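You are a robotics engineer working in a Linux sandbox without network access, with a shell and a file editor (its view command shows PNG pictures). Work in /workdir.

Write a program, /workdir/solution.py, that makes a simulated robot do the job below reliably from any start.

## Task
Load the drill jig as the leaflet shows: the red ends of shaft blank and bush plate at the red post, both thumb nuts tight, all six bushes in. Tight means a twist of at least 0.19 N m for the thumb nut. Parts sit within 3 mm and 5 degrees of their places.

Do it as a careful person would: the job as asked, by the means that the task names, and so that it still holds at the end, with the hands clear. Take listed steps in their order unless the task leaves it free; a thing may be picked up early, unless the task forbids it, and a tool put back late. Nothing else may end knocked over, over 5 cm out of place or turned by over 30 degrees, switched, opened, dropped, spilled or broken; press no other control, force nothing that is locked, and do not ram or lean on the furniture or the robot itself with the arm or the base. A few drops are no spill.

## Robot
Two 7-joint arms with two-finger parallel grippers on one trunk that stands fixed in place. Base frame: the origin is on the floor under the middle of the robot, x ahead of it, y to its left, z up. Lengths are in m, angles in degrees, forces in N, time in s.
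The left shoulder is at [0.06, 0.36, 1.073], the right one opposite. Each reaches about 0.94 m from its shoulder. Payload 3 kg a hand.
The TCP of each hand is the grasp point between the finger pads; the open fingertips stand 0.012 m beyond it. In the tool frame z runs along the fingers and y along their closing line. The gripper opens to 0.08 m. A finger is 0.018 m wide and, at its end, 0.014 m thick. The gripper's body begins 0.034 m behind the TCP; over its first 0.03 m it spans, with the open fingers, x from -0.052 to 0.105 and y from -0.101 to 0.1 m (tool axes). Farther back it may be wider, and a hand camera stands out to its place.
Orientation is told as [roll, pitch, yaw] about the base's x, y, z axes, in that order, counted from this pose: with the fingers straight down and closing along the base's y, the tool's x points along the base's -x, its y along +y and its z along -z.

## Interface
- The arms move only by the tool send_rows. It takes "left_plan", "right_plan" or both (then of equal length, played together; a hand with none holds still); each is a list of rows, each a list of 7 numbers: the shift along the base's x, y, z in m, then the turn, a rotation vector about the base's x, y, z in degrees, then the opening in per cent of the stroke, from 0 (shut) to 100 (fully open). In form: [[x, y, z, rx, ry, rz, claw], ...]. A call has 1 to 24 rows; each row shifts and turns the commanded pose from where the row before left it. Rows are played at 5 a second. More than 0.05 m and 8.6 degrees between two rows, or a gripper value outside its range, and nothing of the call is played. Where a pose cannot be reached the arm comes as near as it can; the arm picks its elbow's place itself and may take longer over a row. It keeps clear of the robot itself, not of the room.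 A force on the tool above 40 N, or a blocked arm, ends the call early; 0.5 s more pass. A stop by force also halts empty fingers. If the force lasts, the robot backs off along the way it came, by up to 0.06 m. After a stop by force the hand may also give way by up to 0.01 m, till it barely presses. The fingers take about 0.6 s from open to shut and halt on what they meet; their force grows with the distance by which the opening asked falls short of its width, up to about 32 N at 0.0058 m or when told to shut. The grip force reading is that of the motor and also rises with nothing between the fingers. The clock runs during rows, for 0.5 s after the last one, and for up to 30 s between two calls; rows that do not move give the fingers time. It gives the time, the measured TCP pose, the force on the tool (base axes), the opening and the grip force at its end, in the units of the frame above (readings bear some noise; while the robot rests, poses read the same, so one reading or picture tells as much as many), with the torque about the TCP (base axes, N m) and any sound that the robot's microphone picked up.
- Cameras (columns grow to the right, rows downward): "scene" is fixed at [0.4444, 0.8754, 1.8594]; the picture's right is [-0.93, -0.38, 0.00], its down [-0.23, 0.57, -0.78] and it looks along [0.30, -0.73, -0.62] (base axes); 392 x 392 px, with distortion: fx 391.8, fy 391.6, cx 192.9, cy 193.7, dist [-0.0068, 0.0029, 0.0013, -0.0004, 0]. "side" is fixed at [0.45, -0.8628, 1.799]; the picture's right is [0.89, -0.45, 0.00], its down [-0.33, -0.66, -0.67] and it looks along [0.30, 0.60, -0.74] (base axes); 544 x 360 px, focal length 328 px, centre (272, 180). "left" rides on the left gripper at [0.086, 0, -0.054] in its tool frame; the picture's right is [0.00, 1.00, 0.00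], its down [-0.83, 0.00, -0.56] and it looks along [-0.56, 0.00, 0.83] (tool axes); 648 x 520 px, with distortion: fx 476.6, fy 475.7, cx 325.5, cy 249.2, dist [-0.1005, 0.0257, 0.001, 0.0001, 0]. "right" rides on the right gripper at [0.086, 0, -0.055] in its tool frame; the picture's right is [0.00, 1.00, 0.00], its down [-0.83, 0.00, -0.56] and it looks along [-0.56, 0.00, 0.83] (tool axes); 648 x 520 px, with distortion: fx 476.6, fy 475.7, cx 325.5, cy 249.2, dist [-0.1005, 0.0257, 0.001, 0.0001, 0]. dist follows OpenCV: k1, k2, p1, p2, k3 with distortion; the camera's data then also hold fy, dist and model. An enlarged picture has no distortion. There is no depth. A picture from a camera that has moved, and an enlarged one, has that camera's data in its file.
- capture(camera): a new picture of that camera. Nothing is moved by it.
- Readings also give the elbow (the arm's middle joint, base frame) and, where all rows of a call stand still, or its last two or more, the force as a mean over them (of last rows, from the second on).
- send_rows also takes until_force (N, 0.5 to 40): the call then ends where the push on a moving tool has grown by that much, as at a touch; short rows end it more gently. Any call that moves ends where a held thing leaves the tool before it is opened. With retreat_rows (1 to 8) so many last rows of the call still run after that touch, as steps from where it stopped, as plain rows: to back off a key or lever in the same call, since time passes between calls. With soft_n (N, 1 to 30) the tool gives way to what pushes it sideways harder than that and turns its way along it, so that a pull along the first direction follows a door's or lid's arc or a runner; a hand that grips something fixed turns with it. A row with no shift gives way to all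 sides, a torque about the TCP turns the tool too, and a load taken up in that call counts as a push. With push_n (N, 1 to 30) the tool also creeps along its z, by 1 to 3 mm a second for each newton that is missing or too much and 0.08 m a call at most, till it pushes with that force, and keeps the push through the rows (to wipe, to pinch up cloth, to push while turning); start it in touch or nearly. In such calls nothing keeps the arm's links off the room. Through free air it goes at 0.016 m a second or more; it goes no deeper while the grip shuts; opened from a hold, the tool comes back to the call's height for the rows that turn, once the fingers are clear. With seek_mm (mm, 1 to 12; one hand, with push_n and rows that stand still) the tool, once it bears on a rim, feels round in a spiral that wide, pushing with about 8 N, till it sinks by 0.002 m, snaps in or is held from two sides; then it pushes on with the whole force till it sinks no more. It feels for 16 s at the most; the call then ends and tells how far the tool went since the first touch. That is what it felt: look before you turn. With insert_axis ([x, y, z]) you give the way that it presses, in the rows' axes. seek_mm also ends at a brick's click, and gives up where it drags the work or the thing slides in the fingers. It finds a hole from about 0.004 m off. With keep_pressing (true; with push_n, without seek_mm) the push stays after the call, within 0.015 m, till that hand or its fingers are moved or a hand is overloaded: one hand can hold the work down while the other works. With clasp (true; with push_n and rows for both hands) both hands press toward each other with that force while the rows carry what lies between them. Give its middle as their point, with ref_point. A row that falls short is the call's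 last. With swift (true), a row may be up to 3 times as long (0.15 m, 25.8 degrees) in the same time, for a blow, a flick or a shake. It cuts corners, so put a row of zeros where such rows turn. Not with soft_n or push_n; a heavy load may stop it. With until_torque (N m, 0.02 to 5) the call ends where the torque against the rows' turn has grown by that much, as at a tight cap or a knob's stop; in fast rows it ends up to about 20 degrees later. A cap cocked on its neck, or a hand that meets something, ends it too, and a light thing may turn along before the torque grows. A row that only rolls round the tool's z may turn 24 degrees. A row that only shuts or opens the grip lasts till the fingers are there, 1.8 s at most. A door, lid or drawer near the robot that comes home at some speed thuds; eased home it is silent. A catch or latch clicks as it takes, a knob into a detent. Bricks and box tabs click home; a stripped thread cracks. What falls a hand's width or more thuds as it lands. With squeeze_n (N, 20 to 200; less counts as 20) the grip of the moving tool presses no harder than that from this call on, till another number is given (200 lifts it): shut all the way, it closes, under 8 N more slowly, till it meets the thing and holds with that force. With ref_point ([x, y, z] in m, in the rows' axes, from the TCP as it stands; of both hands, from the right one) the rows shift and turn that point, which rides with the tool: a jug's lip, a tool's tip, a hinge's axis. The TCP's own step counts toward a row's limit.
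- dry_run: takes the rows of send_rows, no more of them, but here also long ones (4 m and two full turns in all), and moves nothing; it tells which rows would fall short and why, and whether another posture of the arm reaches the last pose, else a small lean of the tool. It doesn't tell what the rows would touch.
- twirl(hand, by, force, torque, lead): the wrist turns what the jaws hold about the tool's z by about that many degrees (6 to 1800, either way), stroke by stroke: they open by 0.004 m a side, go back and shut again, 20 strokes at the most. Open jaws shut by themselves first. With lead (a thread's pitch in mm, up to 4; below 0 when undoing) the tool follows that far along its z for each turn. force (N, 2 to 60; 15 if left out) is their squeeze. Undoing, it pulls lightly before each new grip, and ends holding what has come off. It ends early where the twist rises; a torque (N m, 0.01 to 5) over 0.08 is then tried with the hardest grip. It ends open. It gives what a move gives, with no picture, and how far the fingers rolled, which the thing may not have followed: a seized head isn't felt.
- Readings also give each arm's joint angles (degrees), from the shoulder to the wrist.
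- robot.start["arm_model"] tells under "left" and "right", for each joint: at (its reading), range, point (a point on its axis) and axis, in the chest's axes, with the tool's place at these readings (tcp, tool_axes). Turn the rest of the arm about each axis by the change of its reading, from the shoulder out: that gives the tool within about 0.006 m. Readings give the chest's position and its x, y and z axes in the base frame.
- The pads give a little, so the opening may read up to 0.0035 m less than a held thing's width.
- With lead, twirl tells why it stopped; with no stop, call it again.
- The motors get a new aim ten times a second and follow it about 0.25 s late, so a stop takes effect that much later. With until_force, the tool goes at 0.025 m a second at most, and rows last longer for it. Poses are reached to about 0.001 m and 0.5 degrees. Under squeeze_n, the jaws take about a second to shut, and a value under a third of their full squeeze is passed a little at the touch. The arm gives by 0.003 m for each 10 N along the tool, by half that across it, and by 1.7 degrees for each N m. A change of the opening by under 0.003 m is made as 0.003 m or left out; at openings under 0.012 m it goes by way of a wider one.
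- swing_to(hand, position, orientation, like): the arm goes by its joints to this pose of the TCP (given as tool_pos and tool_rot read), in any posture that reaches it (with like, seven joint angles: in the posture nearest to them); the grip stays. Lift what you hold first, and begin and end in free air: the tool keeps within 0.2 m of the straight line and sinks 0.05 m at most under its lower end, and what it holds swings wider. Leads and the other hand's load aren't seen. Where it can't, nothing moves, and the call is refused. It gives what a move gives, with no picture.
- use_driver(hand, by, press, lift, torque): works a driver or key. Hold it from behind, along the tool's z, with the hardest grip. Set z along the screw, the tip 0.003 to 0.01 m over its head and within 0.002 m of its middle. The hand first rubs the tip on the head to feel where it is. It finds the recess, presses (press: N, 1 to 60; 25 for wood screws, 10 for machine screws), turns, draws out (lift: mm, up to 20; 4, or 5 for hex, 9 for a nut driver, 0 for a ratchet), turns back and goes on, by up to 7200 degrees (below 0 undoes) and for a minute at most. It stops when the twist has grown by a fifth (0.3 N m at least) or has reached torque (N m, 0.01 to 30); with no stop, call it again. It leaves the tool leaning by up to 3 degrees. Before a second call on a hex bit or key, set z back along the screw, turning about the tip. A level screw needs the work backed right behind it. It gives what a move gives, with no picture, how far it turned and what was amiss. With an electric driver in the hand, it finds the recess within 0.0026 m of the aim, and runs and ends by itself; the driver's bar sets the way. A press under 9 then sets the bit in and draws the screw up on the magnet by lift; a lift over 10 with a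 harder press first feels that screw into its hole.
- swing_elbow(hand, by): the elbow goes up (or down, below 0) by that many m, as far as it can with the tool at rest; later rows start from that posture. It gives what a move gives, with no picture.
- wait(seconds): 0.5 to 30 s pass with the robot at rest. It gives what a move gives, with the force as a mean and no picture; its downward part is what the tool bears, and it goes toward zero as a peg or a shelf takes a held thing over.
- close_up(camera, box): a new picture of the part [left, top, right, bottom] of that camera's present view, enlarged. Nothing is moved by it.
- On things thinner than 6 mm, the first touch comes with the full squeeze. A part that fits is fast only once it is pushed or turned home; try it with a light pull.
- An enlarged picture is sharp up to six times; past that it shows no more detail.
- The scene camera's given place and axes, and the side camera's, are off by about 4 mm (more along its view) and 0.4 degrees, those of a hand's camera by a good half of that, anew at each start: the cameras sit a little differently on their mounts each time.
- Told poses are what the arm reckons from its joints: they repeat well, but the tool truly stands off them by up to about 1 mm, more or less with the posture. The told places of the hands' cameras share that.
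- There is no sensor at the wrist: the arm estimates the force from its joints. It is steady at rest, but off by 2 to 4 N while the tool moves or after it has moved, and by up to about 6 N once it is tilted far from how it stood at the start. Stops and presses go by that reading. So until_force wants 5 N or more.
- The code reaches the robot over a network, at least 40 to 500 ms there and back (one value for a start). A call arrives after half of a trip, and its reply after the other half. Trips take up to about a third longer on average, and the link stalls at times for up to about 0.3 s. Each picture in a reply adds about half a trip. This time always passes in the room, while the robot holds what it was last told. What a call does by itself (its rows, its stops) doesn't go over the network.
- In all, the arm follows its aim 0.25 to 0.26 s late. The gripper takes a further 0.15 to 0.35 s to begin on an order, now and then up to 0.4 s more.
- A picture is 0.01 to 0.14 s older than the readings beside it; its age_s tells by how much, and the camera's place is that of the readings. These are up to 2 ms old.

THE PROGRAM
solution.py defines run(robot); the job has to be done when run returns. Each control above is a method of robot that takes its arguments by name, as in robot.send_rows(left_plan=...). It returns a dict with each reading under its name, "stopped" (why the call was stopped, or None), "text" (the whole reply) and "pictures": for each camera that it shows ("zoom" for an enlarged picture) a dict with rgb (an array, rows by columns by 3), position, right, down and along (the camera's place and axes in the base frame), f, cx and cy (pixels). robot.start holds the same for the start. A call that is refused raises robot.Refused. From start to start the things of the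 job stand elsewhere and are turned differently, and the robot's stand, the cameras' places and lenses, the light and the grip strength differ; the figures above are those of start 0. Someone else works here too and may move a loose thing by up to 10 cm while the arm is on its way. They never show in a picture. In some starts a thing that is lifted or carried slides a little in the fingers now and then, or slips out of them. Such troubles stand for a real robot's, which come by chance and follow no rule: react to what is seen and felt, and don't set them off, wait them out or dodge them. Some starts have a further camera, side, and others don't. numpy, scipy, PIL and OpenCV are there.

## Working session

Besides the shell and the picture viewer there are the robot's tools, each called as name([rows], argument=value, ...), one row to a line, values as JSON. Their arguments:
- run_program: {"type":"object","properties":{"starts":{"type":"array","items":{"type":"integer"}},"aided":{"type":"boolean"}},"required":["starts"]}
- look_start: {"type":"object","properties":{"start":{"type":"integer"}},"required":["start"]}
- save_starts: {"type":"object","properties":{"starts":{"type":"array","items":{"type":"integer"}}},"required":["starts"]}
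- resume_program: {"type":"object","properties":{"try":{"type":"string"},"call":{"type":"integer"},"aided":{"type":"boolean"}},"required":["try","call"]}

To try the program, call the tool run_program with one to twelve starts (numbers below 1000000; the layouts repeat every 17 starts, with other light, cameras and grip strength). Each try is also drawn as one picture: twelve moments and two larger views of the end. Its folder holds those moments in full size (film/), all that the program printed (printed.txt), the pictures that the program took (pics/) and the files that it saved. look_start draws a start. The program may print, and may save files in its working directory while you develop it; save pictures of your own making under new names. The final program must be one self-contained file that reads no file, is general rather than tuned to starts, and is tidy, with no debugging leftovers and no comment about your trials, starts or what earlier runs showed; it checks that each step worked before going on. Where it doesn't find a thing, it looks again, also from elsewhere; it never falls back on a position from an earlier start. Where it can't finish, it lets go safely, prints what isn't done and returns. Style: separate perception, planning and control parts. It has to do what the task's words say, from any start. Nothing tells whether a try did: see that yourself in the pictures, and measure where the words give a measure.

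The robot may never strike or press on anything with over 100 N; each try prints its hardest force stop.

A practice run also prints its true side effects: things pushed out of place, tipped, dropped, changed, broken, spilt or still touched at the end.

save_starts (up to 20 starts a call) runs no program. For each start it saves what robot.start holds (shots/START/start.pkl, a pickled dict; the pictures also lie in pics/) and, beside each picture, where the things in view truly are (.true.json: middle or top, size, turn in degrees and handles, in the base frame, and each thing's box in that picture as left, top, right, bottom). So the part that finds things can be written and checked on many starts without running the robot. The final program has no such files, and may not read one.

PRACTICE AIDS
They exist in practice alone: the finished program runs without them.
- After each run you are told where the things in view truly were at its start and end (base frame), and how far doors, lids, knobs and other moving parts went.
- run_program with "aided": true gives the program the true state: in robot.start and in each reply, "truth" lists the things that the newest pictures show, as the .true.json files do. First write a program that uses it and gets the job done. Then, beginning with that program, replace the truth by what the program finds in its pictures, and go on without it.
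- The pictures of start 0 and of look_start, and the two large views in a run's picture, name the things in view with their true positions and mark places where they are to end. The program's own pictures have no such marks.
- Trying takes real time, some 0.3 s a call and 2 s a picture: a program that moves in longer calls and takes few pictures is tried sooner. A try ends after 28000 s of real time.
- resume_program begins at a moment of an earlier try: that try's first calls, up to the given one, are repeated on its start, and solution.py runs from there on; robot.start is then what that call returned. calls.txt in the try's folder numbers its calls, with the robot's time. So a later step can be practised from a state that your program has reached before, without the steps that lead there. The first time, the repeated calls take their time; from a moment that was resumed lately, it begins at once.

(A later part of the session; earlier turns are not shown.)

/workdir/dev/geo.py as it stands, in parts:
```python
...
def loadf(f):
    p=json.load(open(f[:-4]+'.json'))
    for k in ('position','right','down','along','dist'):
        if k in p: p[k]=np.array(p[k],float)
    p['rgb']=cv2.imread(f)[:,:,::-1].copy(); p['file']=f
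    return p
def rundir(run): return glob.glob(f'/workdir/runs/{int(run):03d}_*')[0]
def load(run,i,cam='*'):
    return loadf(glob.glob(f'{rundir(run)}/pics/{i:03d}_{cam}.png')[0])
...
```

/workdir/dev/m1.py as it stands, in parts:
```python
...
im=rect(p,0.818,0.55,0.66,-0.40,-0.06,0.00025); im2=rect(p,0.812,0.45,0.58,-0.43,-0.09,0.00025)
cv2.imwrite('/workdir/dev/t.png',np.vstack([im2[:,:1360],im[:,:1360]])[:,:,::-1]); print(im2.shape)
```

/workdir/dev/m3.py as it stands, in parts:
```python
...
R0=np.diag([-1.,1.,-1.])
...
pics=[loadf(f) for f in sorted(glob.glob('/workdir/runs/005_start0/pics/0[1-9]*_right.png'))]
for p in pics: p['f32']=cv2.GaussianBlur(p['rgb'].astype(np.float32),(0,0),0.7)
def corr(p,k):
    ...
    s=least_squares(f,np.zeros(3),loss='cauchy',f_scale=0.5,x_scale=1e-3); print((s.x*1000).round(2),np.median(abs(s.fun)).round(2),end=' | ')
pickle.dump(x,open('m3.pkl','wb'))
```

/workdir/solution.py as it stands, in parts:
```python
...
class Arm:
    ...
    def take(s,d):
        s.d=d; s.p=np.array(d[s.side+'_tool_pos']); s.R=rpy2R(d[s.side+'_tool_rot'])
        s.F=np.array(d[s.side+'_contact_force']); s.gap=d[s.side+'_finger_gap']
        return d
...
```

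```bash
cd /workdir/dev; python3 - <<'E'
import re
s=open('m3.py').read()
s=s.replace("for p in pics: p['f32']","""for p,(tp,r,j,c) in zip(pics,log):
    R=Rot.from_euler('xyz',r,degrees=True).as_matrix()@R0
    q=np.array(tp)+R@np.array([0.0857,0,-0.0549]); print(r,((p['position']-q)*1000).round(2),j)
    p['position']=q
for p in pics: p['f32']""").replace("pickle.dump(x,open('m3.pkl','wb'))","")
open('m4.py','w').write(s)
E
python3 m4.py | tail -n +6
```

```text
[0.1, 34.1, 0.1] [-0.51  0.97 -0.01] [8.3, 38.9, 3.4, 44.8, 5.7, 129.7, 13.8]
[0.1, 34.1, 0.1] [-0.61  0.87  0.09] [8.3, 36.0, 2.8, 79.3, 4.6, 98.2, 10.3]
[0.3, -0.1, -0.1] [-0.3   1.24 -0.15] [11.4, 0.4, 3.5, 134.8, 0.3, 44.7, 14.7]
[-0.4, 14.7, -45.0] [-0.41  1.06  0.05] [9.9, 11.0, 1.3, 117.7, 13.5, 60.5, 48.6]
[0.2, 33.9, -89.9] [-0.14  1.09  0.53] [3.2, 4.0, -2.9, 123.7, 40.8, 59.2, 66.6]
[0.0, 0.1, -90.1] [-0.25  1.1   0.15] [21.6, 16.3, 0.2, 119.8, 0.1, 44.0, 111.8]
[0.0, 0.1, -90.1] [-0.35  1.3  -0.05] [14.0, 11.7, -4.0, 126.9, 1.4, 41.5, 99.2]
[0.0, 14.8, 0.0] [-0.27  1.3   0.03] [1.3, 22.1, 5.7, 112.9, -0.4, 59.9, 7.1]
[0.0, 14.8, 0.0] [-0.27  1.1  -0.07] [9.1, 26.2, 9.5, 106.8, 0.5, 61.5, 17.9]
[0.2, 0.3, 89.9] [-0.54  1.31 -0.05] [-11.0, 11.0, 15.8, 128.1, -4.9, 41.5, -81.6]
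[-0.3, 0.0, 90.2] [-0.11  1.2   0.2 ] [-2.5, 14.5, 19.7, 123.9, -7.3, 42.3, -68.2]
[0.0, 34.2, 89.6] [-0.32  0.92  0.12] [11.5, 15.8, 17.2, 106.4, -34.7, 79.6, -47.9]
[-0.2, 14.8, 135.2] [-0.31  1.24  0.03] [-2.1, 6.6, 16.9, 127.7, -22.7, 40.4, -104.0]
[0.1, 34.0, -180.0] [-0.35  1.2   0.26] [-6.4, -1.8, 13.8, 146.2, -64.9, 4.3, -108.8]
[-0.1, 10.0, -179.9] [-0.06  1.07  0.05] [-2.0, 8.5, 15.4, 126.2, -7.4, 36.0, -161.5]
{'kx': 0.19, 'ky': 1.75, 'kz': -5.59, 'rx': 3.38, 'ry': -0.61, 'rz': -1.07, 'kf': 0.0, 'jx': 622.15, 'jy': -230.92, 'jyaw': -1569.97, 'zt': 815.83, 'px': 540.75, 'py': -266.74, 'pyaw': -1485.8, 'pz': 812.36, 'h0': 134.1, 'h1': 72.01, 'h2': 32.96, 'h3': 5.92, 'h4': -21.09, 'h5': -48.12, 'h6': -75.15, 'h7': -134.23, 'rh': 4.57, 're': 4.14, 'b0': 92.12, 'b1': 116.16, 'pl': 149.22, 'pw': 16.07, 'l0': 111.71, 'l1': 145.27, 'l2': -27.51, 'l3': -11.02, 'q0': 37.48, 'q1': 68.4, 'q2': -78.63, 'q3': -47.03, 'qw': 18.71, 'p0': 133.49, 'p1': -135.0, 'py0': 0.0, 'py1': 0.0, 'rp': 7.84, 'sx': 150.76, 'sy': 25.99, 'sz': 812.08, 'sr': 4.26}
[0.24, 0.28, 0.3, 0.2, 0.19, 0.31, 0.24, 0.33, 0.43, 0.38, 0.46, 0.21, 0.18, 0.23, 0.21]
label 254 0.38
screw 410 0.54
post 268 0.28
band 154 0.23
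hole 1255 0.22
pock 650 0.28
pout 621 0.19
[-0.07  0.02  0.19] 0.23 | [ 0.1   0.16 -0.12] 0.14 | [ 0.08 -0.06  0.09] 0.21 | [-0.05 -0.15 -0.06] 0.14 | [-0.05 -0.05 -0.29] 0.18 | [-0.11  0.17  0.07] 0.2 | [-0.09 -0.08  0.06] 0.16 | [-0.08  0.08  0.09] 0.32 | [-0.01  0.21  0.04] 0.36 | [ 0.13  0.2  -0.22] 0.22 | [-0.16 -0.15 -0.32] 0.26 | [-0.13  0.06 -0.16] 0.16 | [ 0.04 -0.07  0.04] 0.16 | [ 0.09 -0.11 -0.  ] 0.12 | [ 0.03 -0.   -0.05] 0.18 | 
```

```bash
mkdir -p /workdir/src; cd /workdir/src; cat > 00_head.py <<'E'
"""Load the drill jig: vee blocks, shaft blank, bush plate, thumb nuts, drill bushes.

The right arm does the work and sees with its hand camera; the left arm stands aside.
The file has four parts: the shapes of the things, perception, planning and control,
followed by the job itself. Lengths are in metres and angles in degrees.
"""

import math
from dataclasses import dataclass

import cv2
import numpy as np
from scipy import ndimage
from scipy.spatial.transform import Rotation

MM = 0.001
X, Y, Z = np.eye(3)


# ======================================================================================
# Geometry
# ======================================================================================

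def unit(v):
    v = np.asarray(v, float)
    return v / np.maximum(np.linalg.norm(v, axis=-1, keepdims=True), 1e-12)


def norm(v):
    return float(np.linalg.norm(v))


def turn(axis, degrees):
    return Rotation.from_rotvec(np.asarray(axis, float) * degrees, degrees=True).as_matrix()


def turn_vector(rot):
    return Rotation.from_matrix(rot).as_rotvec(degrees=True)


def heading(v):
    return math.degrees(math.atan2(v[1], v[0]))


def angle_between(a, b):
    return math.degrees(math.acos(np.clip(unit(a) @ unit(b), -1, 1)))


def wrap(degrees, period=360.0):
    return (degrees + period / 2) % period - period / 2


def shortest_turn(a, b):
    """The smallest rotation that takes direction a to direction b."""
    axis = np.cross(a, b)
    return turn(unit(axis) if norm(axis) > 1e-9 else X, angle_between(a, b))


class Pose:
    """A place and an orientation; the columns of rot are the thing's own axes."""

    def __init__(self, pos, rot=None):
        self.pos = np.array(pos, float)
        self.rot = np.eye(3) if rot is None else np.array(rot, float)

    def __call__(self, points):
        return np.asarray(points, float) @ self.rot.T + self.pos

    def __matmul__(self, other):
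        return Pose(self(other.pos), self.rot @ other.rot)

    def inverse(self):
        return Pose(-self.rot.T @ self.pos, self.rot.T)

    def local(self, points):
        return (np.asarray(points, float) - self.pos) @ self.rot

    def shifted(self, shift):
        return Pose(self.pos + shift, self.rot)

    def axis(self, index):
        return self.rot[:, index]


FINGERS_DOWN = np.diag([-1.0, 1.0, -1.0])


def hand_rot(yaw, tilt=0.0, roll=0.0):
    """The tool's axes. Tilt turns about the closing line and, above zero, raises the camera."""
    return turn(Z, yaw) @ turn(Y, tilt) @ turn(X, roll) @ FINGERS_DOWN


def hand_angles(rot):
    return Rotation.from_matrix(rot @ FINGERS_DOWN).as_euler("ZYX", degrees=True)


E
cat > 10_shapes.py <<'E'
# ======================================================================================
# Shapes of the things
#
# Each thing has its origin in the middle of its underside (the shaft: on its axis), z up,
# and, if it has a red end, x toward that end.
# ======================================================================================

POST_X = 134 * MM
POCKET_X = (53.5 * MM, -61.5 * MM)
POCKET_FLOOR, DECK_TOP, SHOULDER_TOP, STUD_TOP = 10 * MM, 16 * MM, 42 * MM, 66 * MM
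JIG_HALF = (155 * MM, 33 * MM)
PLATE_HALF, PLATE_HEIGHT = (149 * MM, 16 * MM), 12 * MM
BUSH_HOLE_X = tuple(x * MM for x in (72, 33, 6, -21, -48, -75))
VEE_HALF, VEE_HEIGHT, GROOVE = (15 * MM, 18 * MM), 30 * MM, 9 * MM
SHAFT_HALF, SHAFT_RADIUS = 125 * MM, 5 * MM
NUT_RADIUS, NUT_HEIGHT = 13 * MM, 14 * MM
HEAD_RADIUS, SHANK_RADIUS, SHANK_LENGTH, BUSH_HEIGHT = 8 * MM, 4.4 * MM, 10 * MM, 20 * MM
RACK_HALF, RACK_HEIGHT = (54 * MM, 32 * MM), 15 * MM


def line(a, b, step=2.5 * MM):
    """Points along a straight edge, clear of its corners, with their directions."""
    a, b = np.asarray(a, float), np.asarray(b, float)
    count = max(2, int(norm(b - a) / step))
    share = 0.06 + 0.88 * (np.arange(count) + 0.5) / count
    return a + share[:, None] * (b - a), np.tile(unit(b - a), (count, 1))


def frame(x0, x1, y0, y1, z, step=2.5 * MM):
    corners = [(x0, y0, z), (x1, y0, z), (x1, y1, z), (x0, y1, z)]
    return [line(corners[i - 1], corners[i], step) for i in range(4)]


def circle(centre, radius, count=16, toward=None):
    """Points round a circle about z; with toward, only the part that faces that place."""
    angle = np.arange(count) * 2 * np.pi / count
    out = np.stack([np.cos(angle), np.sin(angle), 0 * angle], axis=1)
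    if toward is not None:
        out = out[out @ (toward - centre) > radius]
    return np.asarray(centre) + radius * out, np.cross(Z, out)


def flanks(x, radius, z0, z1, eye, step=2 * MM):
    """The two outline edges of an upright cylinder at (x, 0), as seen from eye."""
    to_eye = (eye - x * X) * [1, 1, 0]
    near = radius / max(norm(to_eye), 1e-9)
    if near > 0.7:
        return []
    ahead, aside = unit(to_eye), np.cross(Z, unit(to_eye)) * math.sqrt(1 - near ** 2)
    feet = [x * X + radius * (near * ahead + side * aside) for side in (1, -1)]
    return [line(foot + z0 * Z, foot + z1 * Z, step) for foot in feet]


def prism(profile, half_length, eye, step=2 * MM):
    """The edges that eye sees of a body drawn out along x from an anticlockwise (y, z) profile."""
    corners = np.array([(0, y, z) for y, z in profile])
    sides = np.roll(corners, -1, axis=0) - corners
    facing = np.einsum("ij,ij->i", np.cross(sides, X), eye - corners) > 0
    edges = []
    for i, corner in enumerate(corners):
        outer = np.cross(sides[i - 1], sides[i])[0] > 0
        if (facing[i - 1] or facing[i]) if outer else (facing[i - 1] and facing[i]):
            edges.append(line(corner - half_length * X, corner + half_length * X, step))
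        for end in (1, -1):
            if facing[i] or end * eye[0] > half_length:
                start = corner + end * half_length * X
                edges.append(line(start, start + sides[i], step))
    return edges


def post_edges(eye):
    edges = []
    for x in (POST_X, -POST_X):
        edges += flanks(x, 8 * MM, DECK_TOP + 2 * MM, SHOULDER_TOP - 2 * MM, eye)
        edges += flanks(x, 3.9 * MM, SHOULDER_TOP + 4 * MM, STUD_TOP - 1 * MM, eye)
    return edges


def jig_edges(eye):
    edges = post_edges(eye) + frame(113 * MM, 145 * MM, -27 * MM, -11 * MM, DECK_TOP, 4 * MM)
    for x in POCKET_X:
        edges += frame(x - 15.5 * MM, x + 15.5 * MM, -18.5 * MM, 18.5 * MM, DECK_TOP, 4 * MM)
    for x in (151 * MM, -151 * MM):
        edges += [circle((x, y, 12 * MM), 4.2 * MM, 8) for y in (26 * MM, -26 * MM)]
    return edges


def plate_edges(eye):
    (x, y), z = PLATE_HALF, PLATE_HEIGHT
    edges = frame(-x, x, -y, y, z, 8 * MM)
    edges += [line((band, -y, z), (band, y, z), 4 * MM) for band in (92 * MM, 116 * MM)]
    edges += [circle((hole, 0, z), 4.55 * MM, 14) for hole in BUSH_HOLE_X]
    return edges + [circle((hole, 0, z), 4.15 * MM, 14) for hole in (POST_X, -POST_X)]


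def vee_edges(eye):
    (x, y), z = VEE_HALF, VEE_HEIGHT
    profile = [(-y, 0), (y, 0), (y, z), (GROOVE, z), (0, z - GROOVE), (-GROOVE, z), (-y, z)]
    return prism(profile, x, eye)


def shaft_edges(eye):
    along_x = turn(Y, 90)
    eye = along_x.T @ eye
    edges = flanks(0, SHAFT_RADIUS, -112 * MM, 94 * MM, eye, 4 * MM)
    edges += flanks(0, 4 * MM, 96 * MM, SHAFT_HALF, eye)
    edges += [circle(95 * MM * Z, 4.5 * MM, 24, eye)]
    edges += [circle(end * SHAFT_HALF * Z, 3.6 * MM, 24, eye) for end in (1, -1)]
    return [(points @ along_x.T, ways @ along_x.T) for points, ways in edges]


def nut_edges(eye):
    top = NUT_HEIGHT * Z
    edges = [circle(top, 12 * MM, 36), circle(top, 4.7 * MM, 20)]
    return edges + flanks(0, NUT_RADIUS, 1 * MM, NUT_HEIGHT - 1 * MM, eye)


def bush_edges(eye):
    top = BUSH_HEIGHT * Z
    edges = flanks(0, HEAD_RADIUS, SHANK_LENGTH + 1 * MM, BUSH_HEIGHT - 1 * MM, eye, 1 * MM)
    if eye[2] > BUSH_HEIGHT:
        return edges + [circle(top, 7.3 * MM, 32), circle(top, 3 * MM, 16)]
    return edges


E
cat > 20_view.py <<'E'
# ======================================================================================
# Perception: the hand camera and the fitting of edges
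# ======================================================================================

class Camera:
    """The hand camera's lens and its place on the tool, which calibration corrects."""

    def __init__(self, picture, tool):
        self.lens = picture
        self.size = np.array(picture["rgb"].shape[1::-1])
        self.told = tool.inverse() @ Pose(picture["position"], self.axes(picture))
        self.mount = Pose(self.told.pos, self.told.rot)

    @staticmethod
    def axes(picture):
        told = np.stack([picture["right"], picture["down"], picture["along"]], axis=1)
        return Rotation.from_matrix(told).as_matrix()

    def tool_to_see(self, point, rot, distance):
        """The tool pose with these axes from which point is in the middle of the picture."""
        return Pose(point - rot @ (self.mount.pos + distance * self.mount.axis(2)), rot)

    def box_round(self, tool, points, most_zoom=4.0):
        """The part of the camera's view to enlarge so that it shows these points."""
        pixels = to_pixels(self.lens, (tool @ self.mount).local(points))
        low, high = pixels.min(axis=0), pixels.max(axis=0)
        half = self.size / 2 * np.clip(((high - low) / self.size).max(), 1 / most_zoom, 1)
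        middle = np.clip((low + high) / 2, half, self.size - half)
        return [int(v) for v in (*(middle - half), *(middle + half))]


def to_pixels(lens, points):
    depth = np.maximum(points[..., 2], 1e-4)
    x, y = np.clip(points[..., 0] / depth, -1.5, 1.5), np.clip(points[..., 1] / depth, -1.5, 1.5)
    if lens.get("dist") is not None:
        k1, k2, p1, p2, k3 = lens["dist"]
        r2 = x * x + y * y
        gain = 1 + r2 * (k1 + r2 * (k2 + r2 * k3))
        x, y = (x * gain + 2 * p1 * x * y + p2 * (r2 + 2 * x * x),
                y * gain + 2 * p2 * x * y + p1 * (r2 + 2 * y * y))
    return np.stack([lens["f"] * x + lens["cx"], lens.get("fy", lens["f"]) * y + lens["cy"]], axis=-1)


def sample(image, pixels):
    """The image's values at an array of pixel places with two leading dimensions."""
    pixels = pixels.astype(np.float32)
    return cv2.remap(image, pixels[..., 0], pixels[..., 1], cv2.INTER_LINEAR)


def finger_boxes(gap):
    """Low and high corners, in the tool's axes, of boxes that hold the two fingers."""
    parts = [((-9.3, -0.5, -8), (9.3, 15, 12)), ((-10, 7, -17), (10, 22, -8)),
             ((-11, 10, -36), (11, 27, -17))]
    boxes = []
    for part in parts:
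        corners = np.array(part) * MM + gap / 2 * Y
        boxes += [corners, np.sort(corners * [1, -1, 1], axis=0)]
    return boxes


class View:
    """One picture of the hand camera, with the tool's pose and opening when it was taken."""

    def __init__(self, picture, camera, tool_pos, gap):
        self.lens, self.camera, self.gap = picture, camera, gap
        self.tool = Pose(tool_pos, camera.axes(picture) @ camera.told.rot.T)
        self.image = cv2.GaussianBlur(picture["rgb"].astype(np.float32), (0, 0), 0.8)
        self.size = np.array(self.image.shape[1::-1])

    @property
    def pose(self):
        return self.tool @ self.camera.mount

    def project(self, points):
        return to_pixels(self.lens, self.pose.local(points))

    def shows(self, points, border=3):
        """Which points are inside the picture and not behind a finger."""
        pixels = self.project(points)
        shown = np.all((pixels > border) & (pixels < self.size - 1 - border), axis=-1)
        eye = self.camera.mount.pos
        rays = self.tool.local(points) - eye
        rays[np.abs(rays) < 1e-9] = 1e-9
        for low, high in finger_boxes(self.gap):
            a, b = (low - eye) / rays, (high - eye) / rays
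            enters, leaves = np.minimum(a, b).max(axis=-1), np.maximum(a, b).min(axis=-1)
            shown &= (enters > leaves) | (enters > 1)
        return shown

    def match_edges(self, points, ways, reach):
        """Look across each model edge, reach metres each way, for an edge in the picture.

        Gives how far off that edge is (m; nan if there is none), and how fast a shift of the
        point along each of the base's axes moves the model edge across itself.
        """
        pixels = self.project(points)
        along = unit(self.project(points + 0.1 * MM * ways) - pixels)
        across = along[:, ::-1] * [1, -1]
        scale = self.lens["f"] / self.pose.local(points)[:, 2]
        slopes = np.stack([((self.project(points + 0.1 * MM * e) - pixels) * across).sum(axis=1)
                           for e in (X, Y, Z)], axis=1) / (0.1 * MM * scale[:, None])
        span = max(reach * np.median(scale), 1.5)
        steps = np.arange(-round(2 * span) - 2, round(2 * span) + 3) * 0.5
        middle = pixels[:, None] + steps[None, :, None] * across[:, None]
        left, right = (sample(self.image, middle + side * along[:, None]) for side in (-1, 1))
        profile = (left + right + sample(self.image, middle)) / 3
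        level = np.sqrt(profile.mean(axis=2)[:, 1:-1] + 20) / 10
        strength = np.linalg.norm(profile[:, 2:] - profile[:, :-2], axis=2) / level
        crosswise = np.linalg.norm(right - left, axis=2)[:, 2:-2] / 2 / level[:, 1:-1]
        before, at, after = strength[:, :-2], strength[:, 1:-1], strength[:, 2:]
        is_edge = (at >= before) & (at > after) & (at > 3) & (at > 1.5 * crosswise)
        score = np.where(is_edge, np.sqrt(at) * np.exp(-(steps[2:-2] / span) ** 2), 0)
        best = np.arange(len(points)), score.argmax(axis=1)
        curve = np.minimum(before[best] - 2 * at[best] + after[best], -1e-6)
        offset = steps[2:-2][best[1]] + 0.25 * (before[best] - after[best]) / curve
        return np.where(score[best] > 0, offset / scale, np.nan), slopes


class Body:
    """A shape with a pose to be fitted.

    slack says how far the pose may be off: three shifts (m) and three turns (degrees),
    along the columns of axes and about pivot, a point of the shape.
    """

    def __init__(self, edges, pose, slack, axes=np.eye(3), pivot=(0, 0, 0), hidden=None):
        self.edges, self.pose, self.axes, self.pivot, self.hidden = edges, pose, axes, pivot, hidden
        self.slack = np.concatenate([slack[:3], np.radians(slack[3:])])
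        self.support, self.seen = 0.0, 0

    def edges_in(self, view):
        points, ways = map(np.vstack, zip(*self.edges(self.pose.local(view.pose.pos))))
        points, ways = self.pose(points), ways @ self.pose.rot.T
        shown = view.shows(points)
        if self.hidden is not None:
            shown &= ~self.hidden(view.pose.pos, points)
        return points[shown], ways[shown]


def nudged(pose, step, axes, pivot):
    rot = Rotation.from_rotvec(axes @ step[3:]).as_matrix()
    return Pose(pivot + rot @ (pose.pos - pivot) + axes @ step[:3], rot @ pose.rot)


def fit_bodies(views, bodies, reaches_mm=(3, 2, 1.2, 0.8, 0.5), calibrate=False):
    """Move the bodies (and, to calibrate, the camera's mount) till their edges meet the pictures'.

    Leaves in each body how many edge points were in view and the share of them that fit.
    """
    camera = views[0].camera
    mount_slack = np.array([6 * MM] * 3 + [0.01] * 3) * calibrate
    slack = np.concatenate([body.slack for body in bodies] + [mount_slack])
    moved = np.zeros(len(slack))
    for reach in np.array(reaches_mm) * MM:
        rows, misses, owners = [], [], []
        for view in views:
            for index, body in enumerate(bodies):
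                points, ways = body.edges_in(view)
                if len(points) == 0:
                    continue
                miss, slopes = view.match_edges(points, ways, reach)
                row = np.zeros((len(points), len(bodies) + 1, 2, 3))
                arms = points - body.pose(body.pivot)
                row[:, index] = np.stack([slopes, np.cross(arms, slopes)], axis=1) @ body.axes
                arms = points - view.pose.pos
                row[:, -1] = -np.stack([slopes, np.cross(arms, slopes)], axis=1) @ view.tool.rot
                rows.append(row.reshape(len(points), -1) * slack)
                misses.append(miss)
                owners.append(np.full(len(points), index))
        if not rows:
            return
        rows, misses, owners = np.vstack(rows), np.concatenate(misses), np.concatenate(owners)
        found, misses = np.isfinite(misses), np.nan_to_num(misses)
        step, spread = np.zeros(len(slack)), reach / 3
        for _ in range(5):
            weight = found / (spread ** 2 + (misses - rows @ step) ** 2) / 4
            normal = rows.T @ (rows * weight[:, None]) + np.eye(len(slack))
            step = np.linalg.solve(normal, rows.T @ (weight * misses) - moved)
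        moved += step
        fits = found & (np.abs(misses - rows @ step) < 0.35 * MM)
        steps = (step * slack).reshape(-1, 6)
        for index, body in enumerate(bodies):
            body.pose = nudged(body.pose, steps[index], body.axes, body.pose(body.pivot))
            body.seen = int((owners == index).sum())
            body.support = fits[owners == index].sum() / max(body.seen, 1)
        camera.mount = nudged(camera.mount, steps[-1], np.eye(3), camera.mount.pos)


E
cat > 60_arm.py <<'E'
# ======================================================================================
# Control: the arm
# ======================================================================================

STROKE = 80 * MM
ROW_TIME, MOST_ROWS = 0.2, 24


class Arm:
    """One arm: its last readings, the pose it was last told, and straight moves from there."""

    def __init__(self, robot, side):
        self.robot, self.side = robot, side
        self.read(robot.start)
        self.aim = self.pose
        self.opening = min(self.gap, STROKE)
        self.shoulder = np.array(robot.start["chest position"]) + robot.start["arm_model"][side]["point"][0]
        self.yaw = hand_angles(self.pose.rot)[0]

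    def read(self, reply):
        rot = Rotation.from_euler("xyz", reply[self.side + "_tool_rot"], degrees=True).as_matrix()
        self.pose = Pose(reply[self.side + "_tool_pos"], rot @ FINGERS_DOWN)
        self.gap = reply[self.side + "_finger_gap"]
        self.force = np.array(reply[self.side + "_contact_force"])
        self.torque = np.array(reply[self.side + "_wrist_torque"])
        self.joints = np.array(reply[self.side + "_joint angles"])
        self.stopped, self.text = reply["stopped"], reply["text"]

    def take_over(self, reply):
        """After a call that moved the arm by itself, go on from where it now stands."""
        self.read(reply)
        self.aim = self.pose
        self.yaw += wrap(hand_angles(self.pose.rot)[0] - self.yaw)

    def working_yaw(self, pose, yaw):
        """That yaw, give or take full turns, at which the wrist's last joint is in its range."""
        middle = heading(pose.pos - self.shoulder) + 45
        return middle + wrap(yaw - middle)

    def rows_to(self, goals, speed, turn_speed):
        """Rows through the goal poses, easing in and out of each leg, and the yaw at their end."""
        rows, at, yaw = [], self.aim, self.yaw
        for goal in goals:
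            first, last = hand_angles(at.rot), hand_angles(goal.rot)
            first[0] = yaw + wrap(first[0] - yaw)
            near = abs(wrap(last[0] - first[0])) < 20
            yaw = last[0] = first[0] + wrap(last[0] - first[0]) if near else self.working_yaw(goal, last[0])
            start = at.pos
            seconds = max(norm(goal.pos - start) / speed, norm(last - first) / turn_speed)
            count = max(1, math.ceil(seconds / ROW_TIME))
            pace = np.ones(count) if count < 3 else np.array([0.3, 0.7] + [1] * (count - 2) + [0.7, 0.3])
            for share in np.cumsum(pace) / pace.sum():
                to = Pose(start + share * (goal.pos - start), hand_rot(*(first + share * (last - first))))
                rows.append([*(to.pos - at.pos), *turn_vector(to.rot @ at.rot.T)])
                at = to
        return rows, yaw

    def plan(self, rows):
        claw = float(np.clip(100 * self.opening / STROKE, 0, 100))
        return {self.side + "_plan": [[*map(float, row), claw] for row in rows]}

    def play(self, rows, **options):
        """Play rows; False if the robot ended them early."""
        for first in range(0, len(rows), MOST_ROWS):
            self.read(self.robot.send_rows(**self.plan(rows[first:first + MOST_ROWS]), **options))
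            if self.stopped:
                break
        return not self.stopped

    def move(self, *goals, speed=0.2, turn_speed=38.0, rest=1, **options):
        """Go through the goal poses; False if stopped on the way."""
        rows, yaw = self.rows_to(goals, speed, turn_speed)
        done = self.play(rows + [[0] * 6] * rest, **options)
        self.aim = goals[-1]
        off = norm(self.pose.pos - self.aim.pos), norm(turn_vector(self.pose.rot @ self.aim.rot.T))
        if done:
            self.yaw = yaw
        if not done or off[0] > 1.5 * MM or off[1] > 0.7:
            self.aim = self.pose
        self.yaw += wrap(hand_angles(self.pose.rot)[0] - self.yaw)
        return done

    def settle_at(self, goal, within=0.35 * MM, within_degrees=0.2, tries=4):
        """Work off what the joints' friction leaves between the tool and a goal close by."""
        for _ in range(tries):
            shift, spin = goal.pos - self.pose.pos, turn_vector(goal.rot @ self.pose.rot.T)
            if norm(shift[:2]) < within and abs(shift[2]) < 2 * within and norm(spin) < within_degrees:
                break
            gain = 1.0 if norm(shift) > 1.5 * MM else 0.6
            if not self.play([[*(gain * shift), *(gain * spin)], [0] * 6]):
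                self.aim = self.pose
                return False
        self.aim = goal
        return True

    def set_gap(self, gap, rows=2, **options):
        self.opening = gap
        return self.play([[0] * 6] * rows, **options)

    def wait(self, seconds=0.5):
        self.read(self.robot.wait(seconds=seconds))


E
cat > ../build.py <<'E'
import glob,sys
parts=[open(f).read() for f in sorted(glob.glob('/workdir/src/[0-9]*.py'))]
s=''.join(parts).rstrip()+'\n'
open('/workdir/dev/lib.py','w').write(s)
for f in sys.argv[1:]: s+='\n\n'+open(f).read()
open('/workdir/solution.py','w').write(s)
compile(s,'solution.py','exec')
E
cd ..; python3 build.py
cat > dev/util.py <<'E'
import pickle,glob,json,sys
import numpy as np, cv2
from lib import *
import geo
np.set_printoptions(precision=2,suppress=True,linewidth=160)
def tool_of(p,r): return Pose(p,Rotation.from_euler('xyz',r,degrees=True).as_matrix()@FINGERS_DOWN)
def start_camera(s,side='right'):
    d=pickle.load(open(f'/workdir/shots/{s}/start.pkl','rb'))
    return Camera(d['pictures'][side],tool_of(d[side+'_tool_pos'],d[side+'_tool_rot']))
def draw(view,bodies,scale=1,colors=((255,255,0),(0,255,255),(255,0,255))):
    im=cv2.resize(view.lens['rgb'],None,fx=scale,fy=scale,interpolation=cv2.INTER_CUBIC)
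    for k,b in enumerate(bodies):
        P,T=b.edges_in(view)
        for u in (view.project(P)+0.5)*scale-0.5: cv2.circle(im,(int(round(u[0]*16)),int(round(u[1]*16))),14,colors[k%len(colors)],-1,cv2.LINE_AA,4)
    return im
def sheet(ims,cols,out='/workdir/dev/t.png',size=None):
    ims=[cv2.resize(i,size,interpolation=cv2.INTER_AREA) if size else i for i in ims]
    while len(ims)%cols: ims.append(ims[0]*0)
    cv2.imwrite(out,np.vstack([np.hstack(ims[i:i+cols]) for i in range(0,len(ims),cols)])[:,:,::-1])
def show(b): return f'{b.pose.pos*1000} ang {Rotation.from_matrix(b.pose.rot).as_euler("ZYX",degrees=True)} sup {b.support:.2f}/{b.seen}'
E
cat > dev/m5.py <<'E'
from util import *
log=pickle.load(open('/workdir/runs/005_start0/log.pkl','rb'))
pics=[geo.loadf(f) for f in sorted(glob.glob('/workdir/runs/005_start0/pics/0[1-9]*_right.png'))]
for sel in (range(15),(1,2,5,9,13),(1,5,9,14),(1,2,5,9),(1,6,10)):
    cam=start_camera(0)
    views=[View(pics[i],cam,log[i][0],0.08) for i in sel]
    jig=Body(jig_edges,Pose([0.620,-0.229,0.8],turn(Z,-90)),[.01,.01,.01,0,0,3])
    pl=Body(plate_edges,Pose([0.541,-0.266,0.8],turn(Z,-85)),[.01,.01,.01,0,0,3])
    fit_bodies(views,[jig,pl],(5,4,3,2,1.2,.8,.5),calibrate=True)
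    print(show(jig),show(pl),cam.mount.pos*1000,turn_vector(cam.mount.rot@cam.told.rot.T))
    if len(sel)==15: cam0=cam; jig0=jig
cam=cam0
# run 4 zooms, tool poses as printed
tp={12:[0.5501,-0.3695,0.93],16:[0.5507,-0.1002,0.9296],19:[0.62,-0.3706,0.9499],23:[0.6201,-0.0989,0.9504],27:[0.4899,-0.4799,0.8905],28:[0.4899,-0.4799,0.8905],32:[0.5301,-0.4804,0.9003],33:[0.5301,-0.4804,0.9003]}
V={i:View(geo.load(4,i),cam,p,0.08) for i,p in tp.items()}
j=Body(jig_edges,jig0.pose,[.01,.01,.01,0,0,3]); fit_bodies([V[i] for i in (12,16,19,23)],[j],(1,.6,.4)); print(show(j))
v=Body(vee_edges,Pose([0.543,-0.488,0.8],turn(Z,-9)),[.01,.01,.01,0,0,10]); fit_bodies([V[27],V[32]],[v]); print(show(v))
n=Body(nut_edges,Pose([0.467,-0.471,0.8]),[.01,.01,.01,0,0,0]); fit_bodies([V[28],V[33]],[n]); print(show(n))
sheet([draw(V[12],[j]),draw(V[16],[j]),draw(V[19],[j]),draw(V[27],[v]),draw(V[32],[v]),draw(V[28],[n])],3)
E
cd dev; time python3 m5.py
```

```text
[ 622.01 -230.    799.83] ang [-89.98   0.     0.  ] sup 0.57/2494 [ 540.93 -266.53  800.19] ang [-85.14   0.     0.  ] sup 0.79/2725 [ 87.1    0.13 -59.83] [ 0.03  0.16 -0.02]
[ 622.05 -230.01  799.74] ang [-90.   0.   0.] sup 0.61/948 [ 540.96 -266.42  800.15] ang [-85.18   0.     0.  ] sup 0.87/983 [ 87.12   0.32 -59.72] [0.03 0.14 0.03]
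[ 622.04 -229.82  799.2 ] ang [-89.81   0.     0.  ] sup 0.63/750 [ 541.12 -266.47  800.11] ang [-85.   0.   0.] sup 0.79/814 [ 86.92  -0.14 -59.61] [ 0.07  0.17 -0.17]
[ 622.11 -229.92  799.13] ang [-90.26   0.     0.  ] sup 0.60/751 [ 540.77 -265.99  800.17] ang [-85.45   0.     0.  ] sup 0.87/795 [ 86.99   0.88 -59.92] [-0.04  0.19  0.28]
[ 621.96 -230.24  800.24] ang [-90.24   0.     0.  ] sup 0.70/396 [ 540.68 -266.4   800.11] ang [-85.42   0.     0.  ] sup 0.94/470 [ 87.26  -0.23 -59.86] [-0.13  0.15  0.21]
[ 622.47 -229.79  800.01] ang [-89.97   0.     0.  ] sup 0.64/295
[ 543.83 -488.46  799.95] ang [-9.27  0.    0.  ] sup 0.95/326
[ 467.59 -471.31  800.13] ang [0. 0. 0.] sup 0.81/124
real	0m1.803s
user	0m2.131s
sys	0m0.196s
```

View /workdir/dev/t.png

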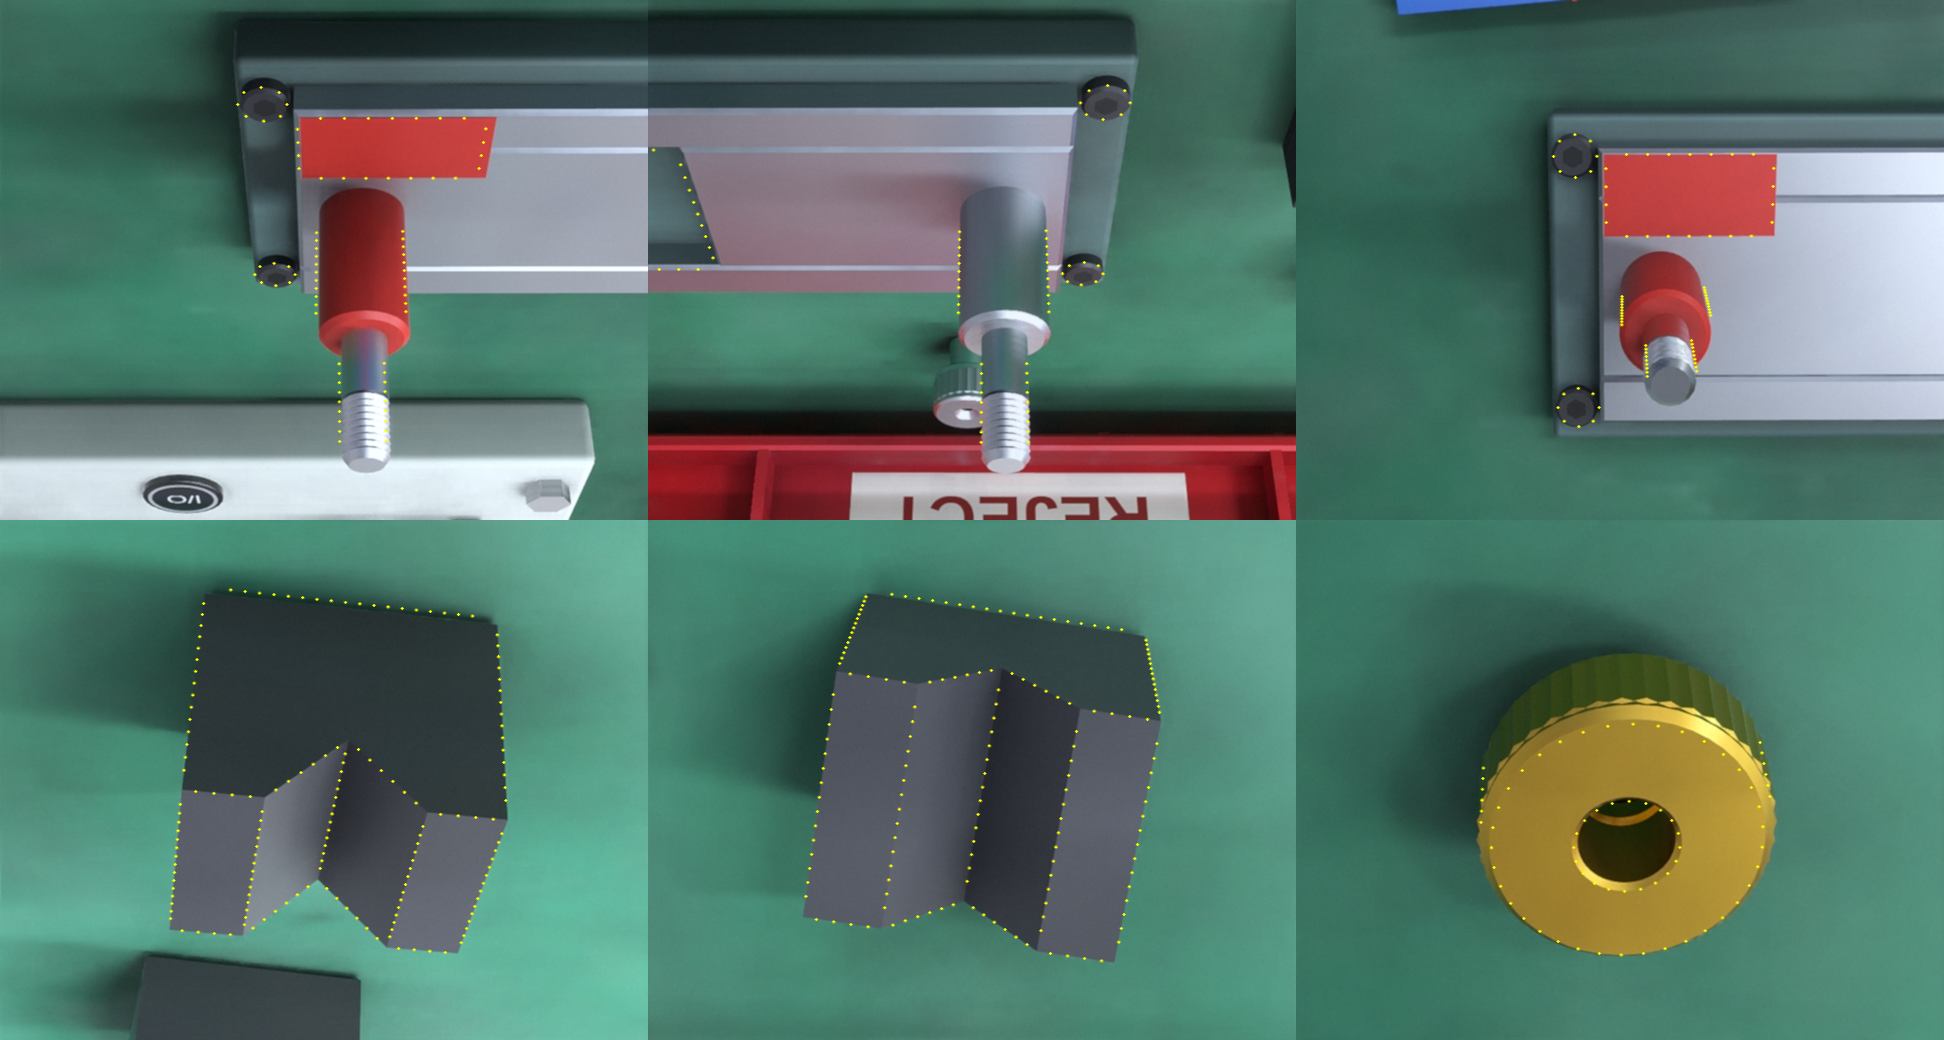

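```bash
cd /workdir; cat > dev/exp_base.py <<'E'
import pickle
np.set_printoptions(precision=2,suppress=True,linewidth=160)
class Rig:
    def __init__(s,robot):
        s.robot=robot; s.arm=Arm(robot,'right'); s.left=Arm(robot,'left'); s.log=[]
        s.cam=None
        if 'right' in robot.start.get('pictures',{}): s.cam=Camera(robot.start['pictures']['right'],s.arm.pose)
        else: s.cam=Camera(robot.capture(camera='right')['pictures']['right'],s.arm.pose)
    def look(s,points=None,most=4,tag=''):
        if points is None: d=s.robot.capture(camera='right'); pic=d['pictures']['right']
        else: d=s.robot.close_up(camera='right',box=s.cam.box_round(s.arm.pose,points,most)); pic=d['pictures']['zoom']
        s.truth=d.get('truth')
        s.log.append(dict(pos=s.arm.pose.pos,rot=s.arm.pose.rot,gap=s.arm.gap,tag=tag,told=(s.cam.told.pos,s.cam.told.rot),mount=(s.cam.mount.pos,s.cam.mount.rot))); pickle.dump(s.log,open('log.pkl','wb'))
        return View(pic,s.cam,s.arm.pose.pos,s.arm.gap)
    def see(s,point,yaw,tilt,dist,size=None,tag=''):
        s.arm.move(s.cam.tool_to_see(np.array(point),hand_rot(yaw,tilt),dist),rest=2)
        return s.look(None if size is None else np.array(point)+size*np.vstack([np.eye(3),-np.eye(3)]),tag=tag)
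    def say(s,n):
        a=s.arm; print(n,a.pose.pos*1000,hand_angles(a.pose.rot),'F',a.force,'gap',round(a.gap*1000,1),a.stopped)
def show(b): return f'{b.pose.pos*1000} ang {Rotation.from_matrix(b.pose.rot).as_euler("ZYX",degrees=True)} sup {b.support:.2f}/{b.seen}'
E
cat > dev/exp1.py <<'E'
def run(robot):
    g=Rig(robot)
    g.left.move(Pose([0.38,0.45,1.2],hand_rot(0)))
    for yaw,tilt in ((0,34),(0,0),(90,10),(180,20)):
        for y,size in ((-0.364,.022),(-0.2835,.028),(-0.1685,.028),(-0.096,.022)):
            g.see([0.622,y,0.83 if size<.025 else 0.815],yaw,tilt,0.19,size+0.008)
        g.see([0.585,-0.24,0.815],yaw,tilt,0.24)
    g.say('end')
E
python3 build.py dev/exp_base.py dev/exp1.py
```

```text
(no output)
```

run_program(starts=[0])

```text
start 0: the program ran to its end; ended at 53 s after 41 calls; force stops 0; side effects: none; picture: runs/006_start0/film.png
truly, at the start (base frame, m): vee block middle [0.543, -0.488, 0.815], turned -9.0 degrees; vee block middle [0.632, -0.508, 0.815], turned -13.0 degrees; shaft blank middle [0.474, -0.23, 0.819], turned 90.0 degrees; bush plate middle [0.541, -0.266, 0.806], turned -85.0 degrees; drill bush middle [0.534, 0.01, 0.815], turned -90.0 degrees; drill bush middle [0.489, -0.054, 0.81], turned 127.0 degrees; drill bush middle [0.609, 0.091, 0.81], turned 49.0 degrees; drill bush middle [0.57, -0.026, 0.815], turned -90.0 degrees; drill bush middle [0.662, -0.018, 0.81], turned 115.0 degrees; drill bush middle [0.697, -0.103, 0.81], turned 103.0 degrees; thumb nut middle [0.444, -0.014, 0.807], turned 17.0 degrees; thumb nut middle [0.467, -0.471, 0.807], turned -99.0 degrees; green plug middle [0.463, 0.121, 0.806], turned -180.0 degrees; red plug middle [0.494, 0.126, 0.806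], turned 0.0 degrees; blue plug middle [0.521, 0.121, 0.806], turned -180.0 degrees; yellow plug middle [0.55, 0.126, 0.806], turned -180.0 degrees
truly, at the end (base frame, m): vee block middle [0.543, -0.488, 0.815], turned -9.0 degrees; vee block middle [0.632, -0.508, 0.815], turned -13.0 degrees; shaft blank middle [0.474, -0.23, 0.819], turned 90.0 degrees; bush plate middle [0.541, -0.266, 0.806], turned -85.0 degrees; drill bush middle [0.534, 0.01, 0.815], turned -90.0 degrees; drill bush middle [0.489, -0.054, 0.81], turned 127.0 degrees; drill bush middle [0.609, 0.091, 0.81], turned 49.0 degrees; drill bush middle [0.57, -0.026, 0.815], turned -90.0 degrees; drill bush middle [0.662, -0.018, 0.81], turned 115.0 degrees; drill bush middle [0.697, -0.103, 0.81], turned 103.0 degrees; thumb nut middle [0.444, -0.014, 0.807], turned 17.0 degrees; thumb nut middle [0.467, -0.471, 0.807], turned -99.0 degrees; power key of the roller stand middle [0.742, -0.41, 0.821], slid to -0.0 (shut 0.0, open 0.002); idle roller middle [0.772, -0.41, 0.85], turned to 0.0 degrees (shut 0.0, open 360.0); driven roller middle [0.798, -0.41, 0.85], turned to 0.0 degrees (shut 0.0, open 360.0); reject crate middle [0.82, -0.09, 0.837], turned -90.0 degrees
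truly, parts that move: power key of the roller stand slides from 0 (shut) to 2 (open) mm: -0 at the start, -0 to -0 on the way, -0 at the end; idle roller turns from 0 (shut) to 360 (open) degrees: 0 at the start, 0 to 0 on the way, 0 at the end; driven roller turns from 0 (shut) to 360 (open) degrees: 0 at the start, 0 to 0 on the way, 0 at the end
end [ 581.5 -238.6  966.3] [-179.6   19.8    0.4] F [ 1.5 -0.8 -2.1] gap 80.2 None
```

```bash
cd /workdir/dev; cat >> util.py <<'E'
def run_views(run,mount=None):
    d=geo.rundir(run); log=pickle.load(open(d+'/log.pkl','rb'))
    fs=sorted(f for f in glob.glob(d+'/pics/*.png') if not f.split('/')[-1].startswith('000_'))
    fs.sort(key=lambda f:int(f.split('/')[-1].split('_')[0]))
    fs=fs[-len(log):]
    cam=start_camera(int(d.split('start')[-1])%17); cam.told=Pose(*log[0]['told']); cam.mount=Pose(*log[-1]['mount'])
    for f in glob.glob(d+'/pics/000_right.png'): cam.lens=geo.loadf(f)
    V=[View(geo.loadf(f),cam,l['pos'],l['gap']) for f,l in zip(fs,log)]
    for v,l in zip(V,log): v.tag=l['tag']; v.log=l
    return cam,V
def rectify(view,pose,z,x0,x1,y0,y1,res,grid=None):
    xs=np.arange(x0,x1,res); ys=np.arange(y0,y1,res); A,B=np.meshgrid(xs,ys)
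    im=sample(view.lens['rgb'],view.project(pose(np.stack([A,B,A*0+z],-1))))
    if grid:
        for u in np.arange(np.ceil(x0/grid)*grid,x1,grid):
            x=int(round((u-x0)/res)); im[::6,x:x+1]=(255,255,0); cv2.putText(im,str(int(round(u*1000))),(x-10,10),0,0.35,(255,255,0),1)
        for v in np.arange(np.ceil(y0/grid)*grid,y1,grid):
            y=int(round((v-y0)/res)); im[y:y+1,::6]=(255,255,0); cv2.putText(im,str(int(round(v*1000))),(0,y+4),0,0.35,(255,255,0),1)
    return im
E
cat > m6.py <<'E'
from util import *
cam,V=run_views(6)
pl=Body(plate_edges,Pose([0.541,-0.266,0.8],turn(Z,-85)),[.01,.01,.01,0,0,3])
jig=Body(jig_edges,Pose([0.622,-0.230,0.8],turn(Z,-90)),[.01,.01,.01,0,0,3])
fit_bodies(V,[jig,pl],(5,4,3,2,1.2,.8,.5),calibrate=True); print(show(jig),show(pl),cam.mount.pos*1000,turn_vector(cam.mount.rot@cam.told.rot.T))
# each feature on its own
def one(name,edges,ids,slack=(.003,.003,.003,0,0,0)):
    b=Body(edges,jig.pose,np.array(slack)); fit_bodies([V[i] for i in ids],[b],(1.5,1,.6,.4,.3)); print(name,jig.pose.local(b.pose.pos)*1000,round(b.support,2),b.seen)
for x,ids in ((POST_X,(0,5,10,15)),(-POST_X,(3,8,13,18))):
    for r in (7.5,8): one(f'post r{r}',lambda e:flanks(x,r*MM,.018,.04,e),ids,(.003,.003,0,0,0,0))
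    for r in (3.8,4): one(f'stud r{r}',lambda e:flanks(x,r*MM,.044,.064,e),ids,(.003,.003,0,0,0,0))
    for r in (2.8,3,3.2): one(f'top r{r}',lambda e:[circle((x,0,STUD_TOP),r*MM,24)],ids)
    for r in (6,6.5): one(f'shoulder r{r}',lambda e:[circle((x,0,SHOULDER_TOP),r*MM,24)],ids)
ims=[rectify(V[0],jig.pose,0.016,.105,.160,-.034,.034,1e-4,.005),rectify(V[1],jig.pose,0.016,.030,.075,-.034,.034,1e-4,.005),rectify(V[2],jig.pose,0.016,-.085,-.040,-.034,.034,1e-4,.005),rectify(V[3],jig.pose,0.016,-.160,-.135,-.034,.034,1e-4,.005)]
cv2.imwrite('t.png',np.hstack(ims)[:,:,::-1])
E
python3 m6.py
```

```text
[ 621.94 -230.17  800.37] ang [-89.97   0.     0.  ] sup 0.71/1370 [ 540.74 -266.85  800.2 ] ang [-85.1   0.    0. ] sup 0.83/786 [ 87.49  -0.15 -59.68] [ 0.02  0.04 -0.08]Traceback (most recent call last):
  File "/workdir/dev/m6.py", line 10, in <module>
    for r in (7.5,8): one(f'post r{r}',lambda e:flanks(x,r*MM,.018,.04,e),ids,(.003,.003,0,0,0,0))
                      ~~~^^^^^^^^^^^^^^^^^^^^^^^^^^^^^^^^^^^^^^^^^^^^^^^^^^^^^^^^^^^^^^^^^^^^^^^^^
  File "/workdir/dev/m6.py", line 8, in one
    b=Body(edges,jig.pose,np.array(slack)); fit_bodies([V[i] for i in ids],[b],(1.5,1,.6,.4,.3)); print(name,jig.pose.local(b.pose.pos)*1000,round(b.support,2),b.seen)
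                                            ~~~~~~~~~~^^^^^^^^^^^^^^^^^^^^^^^^^^^^^^^^^^^^^^^^^^
  File "/workdir/dev/lib.py", line 379, in fit_bodies
    points, ways = body.edges_in(view)
                   ~~~~~~~~~~~~~^^^^^^
  File "/workdir/dev/lib.py", line 353, in edges_in
    points, ways = map(np.vstack, zip(*self.edges(self.pose.local(view.pose.pos))))
    ^^^^^^^^^^^^
ValueError: not enough values to unpack (expected 2, got 0)
```

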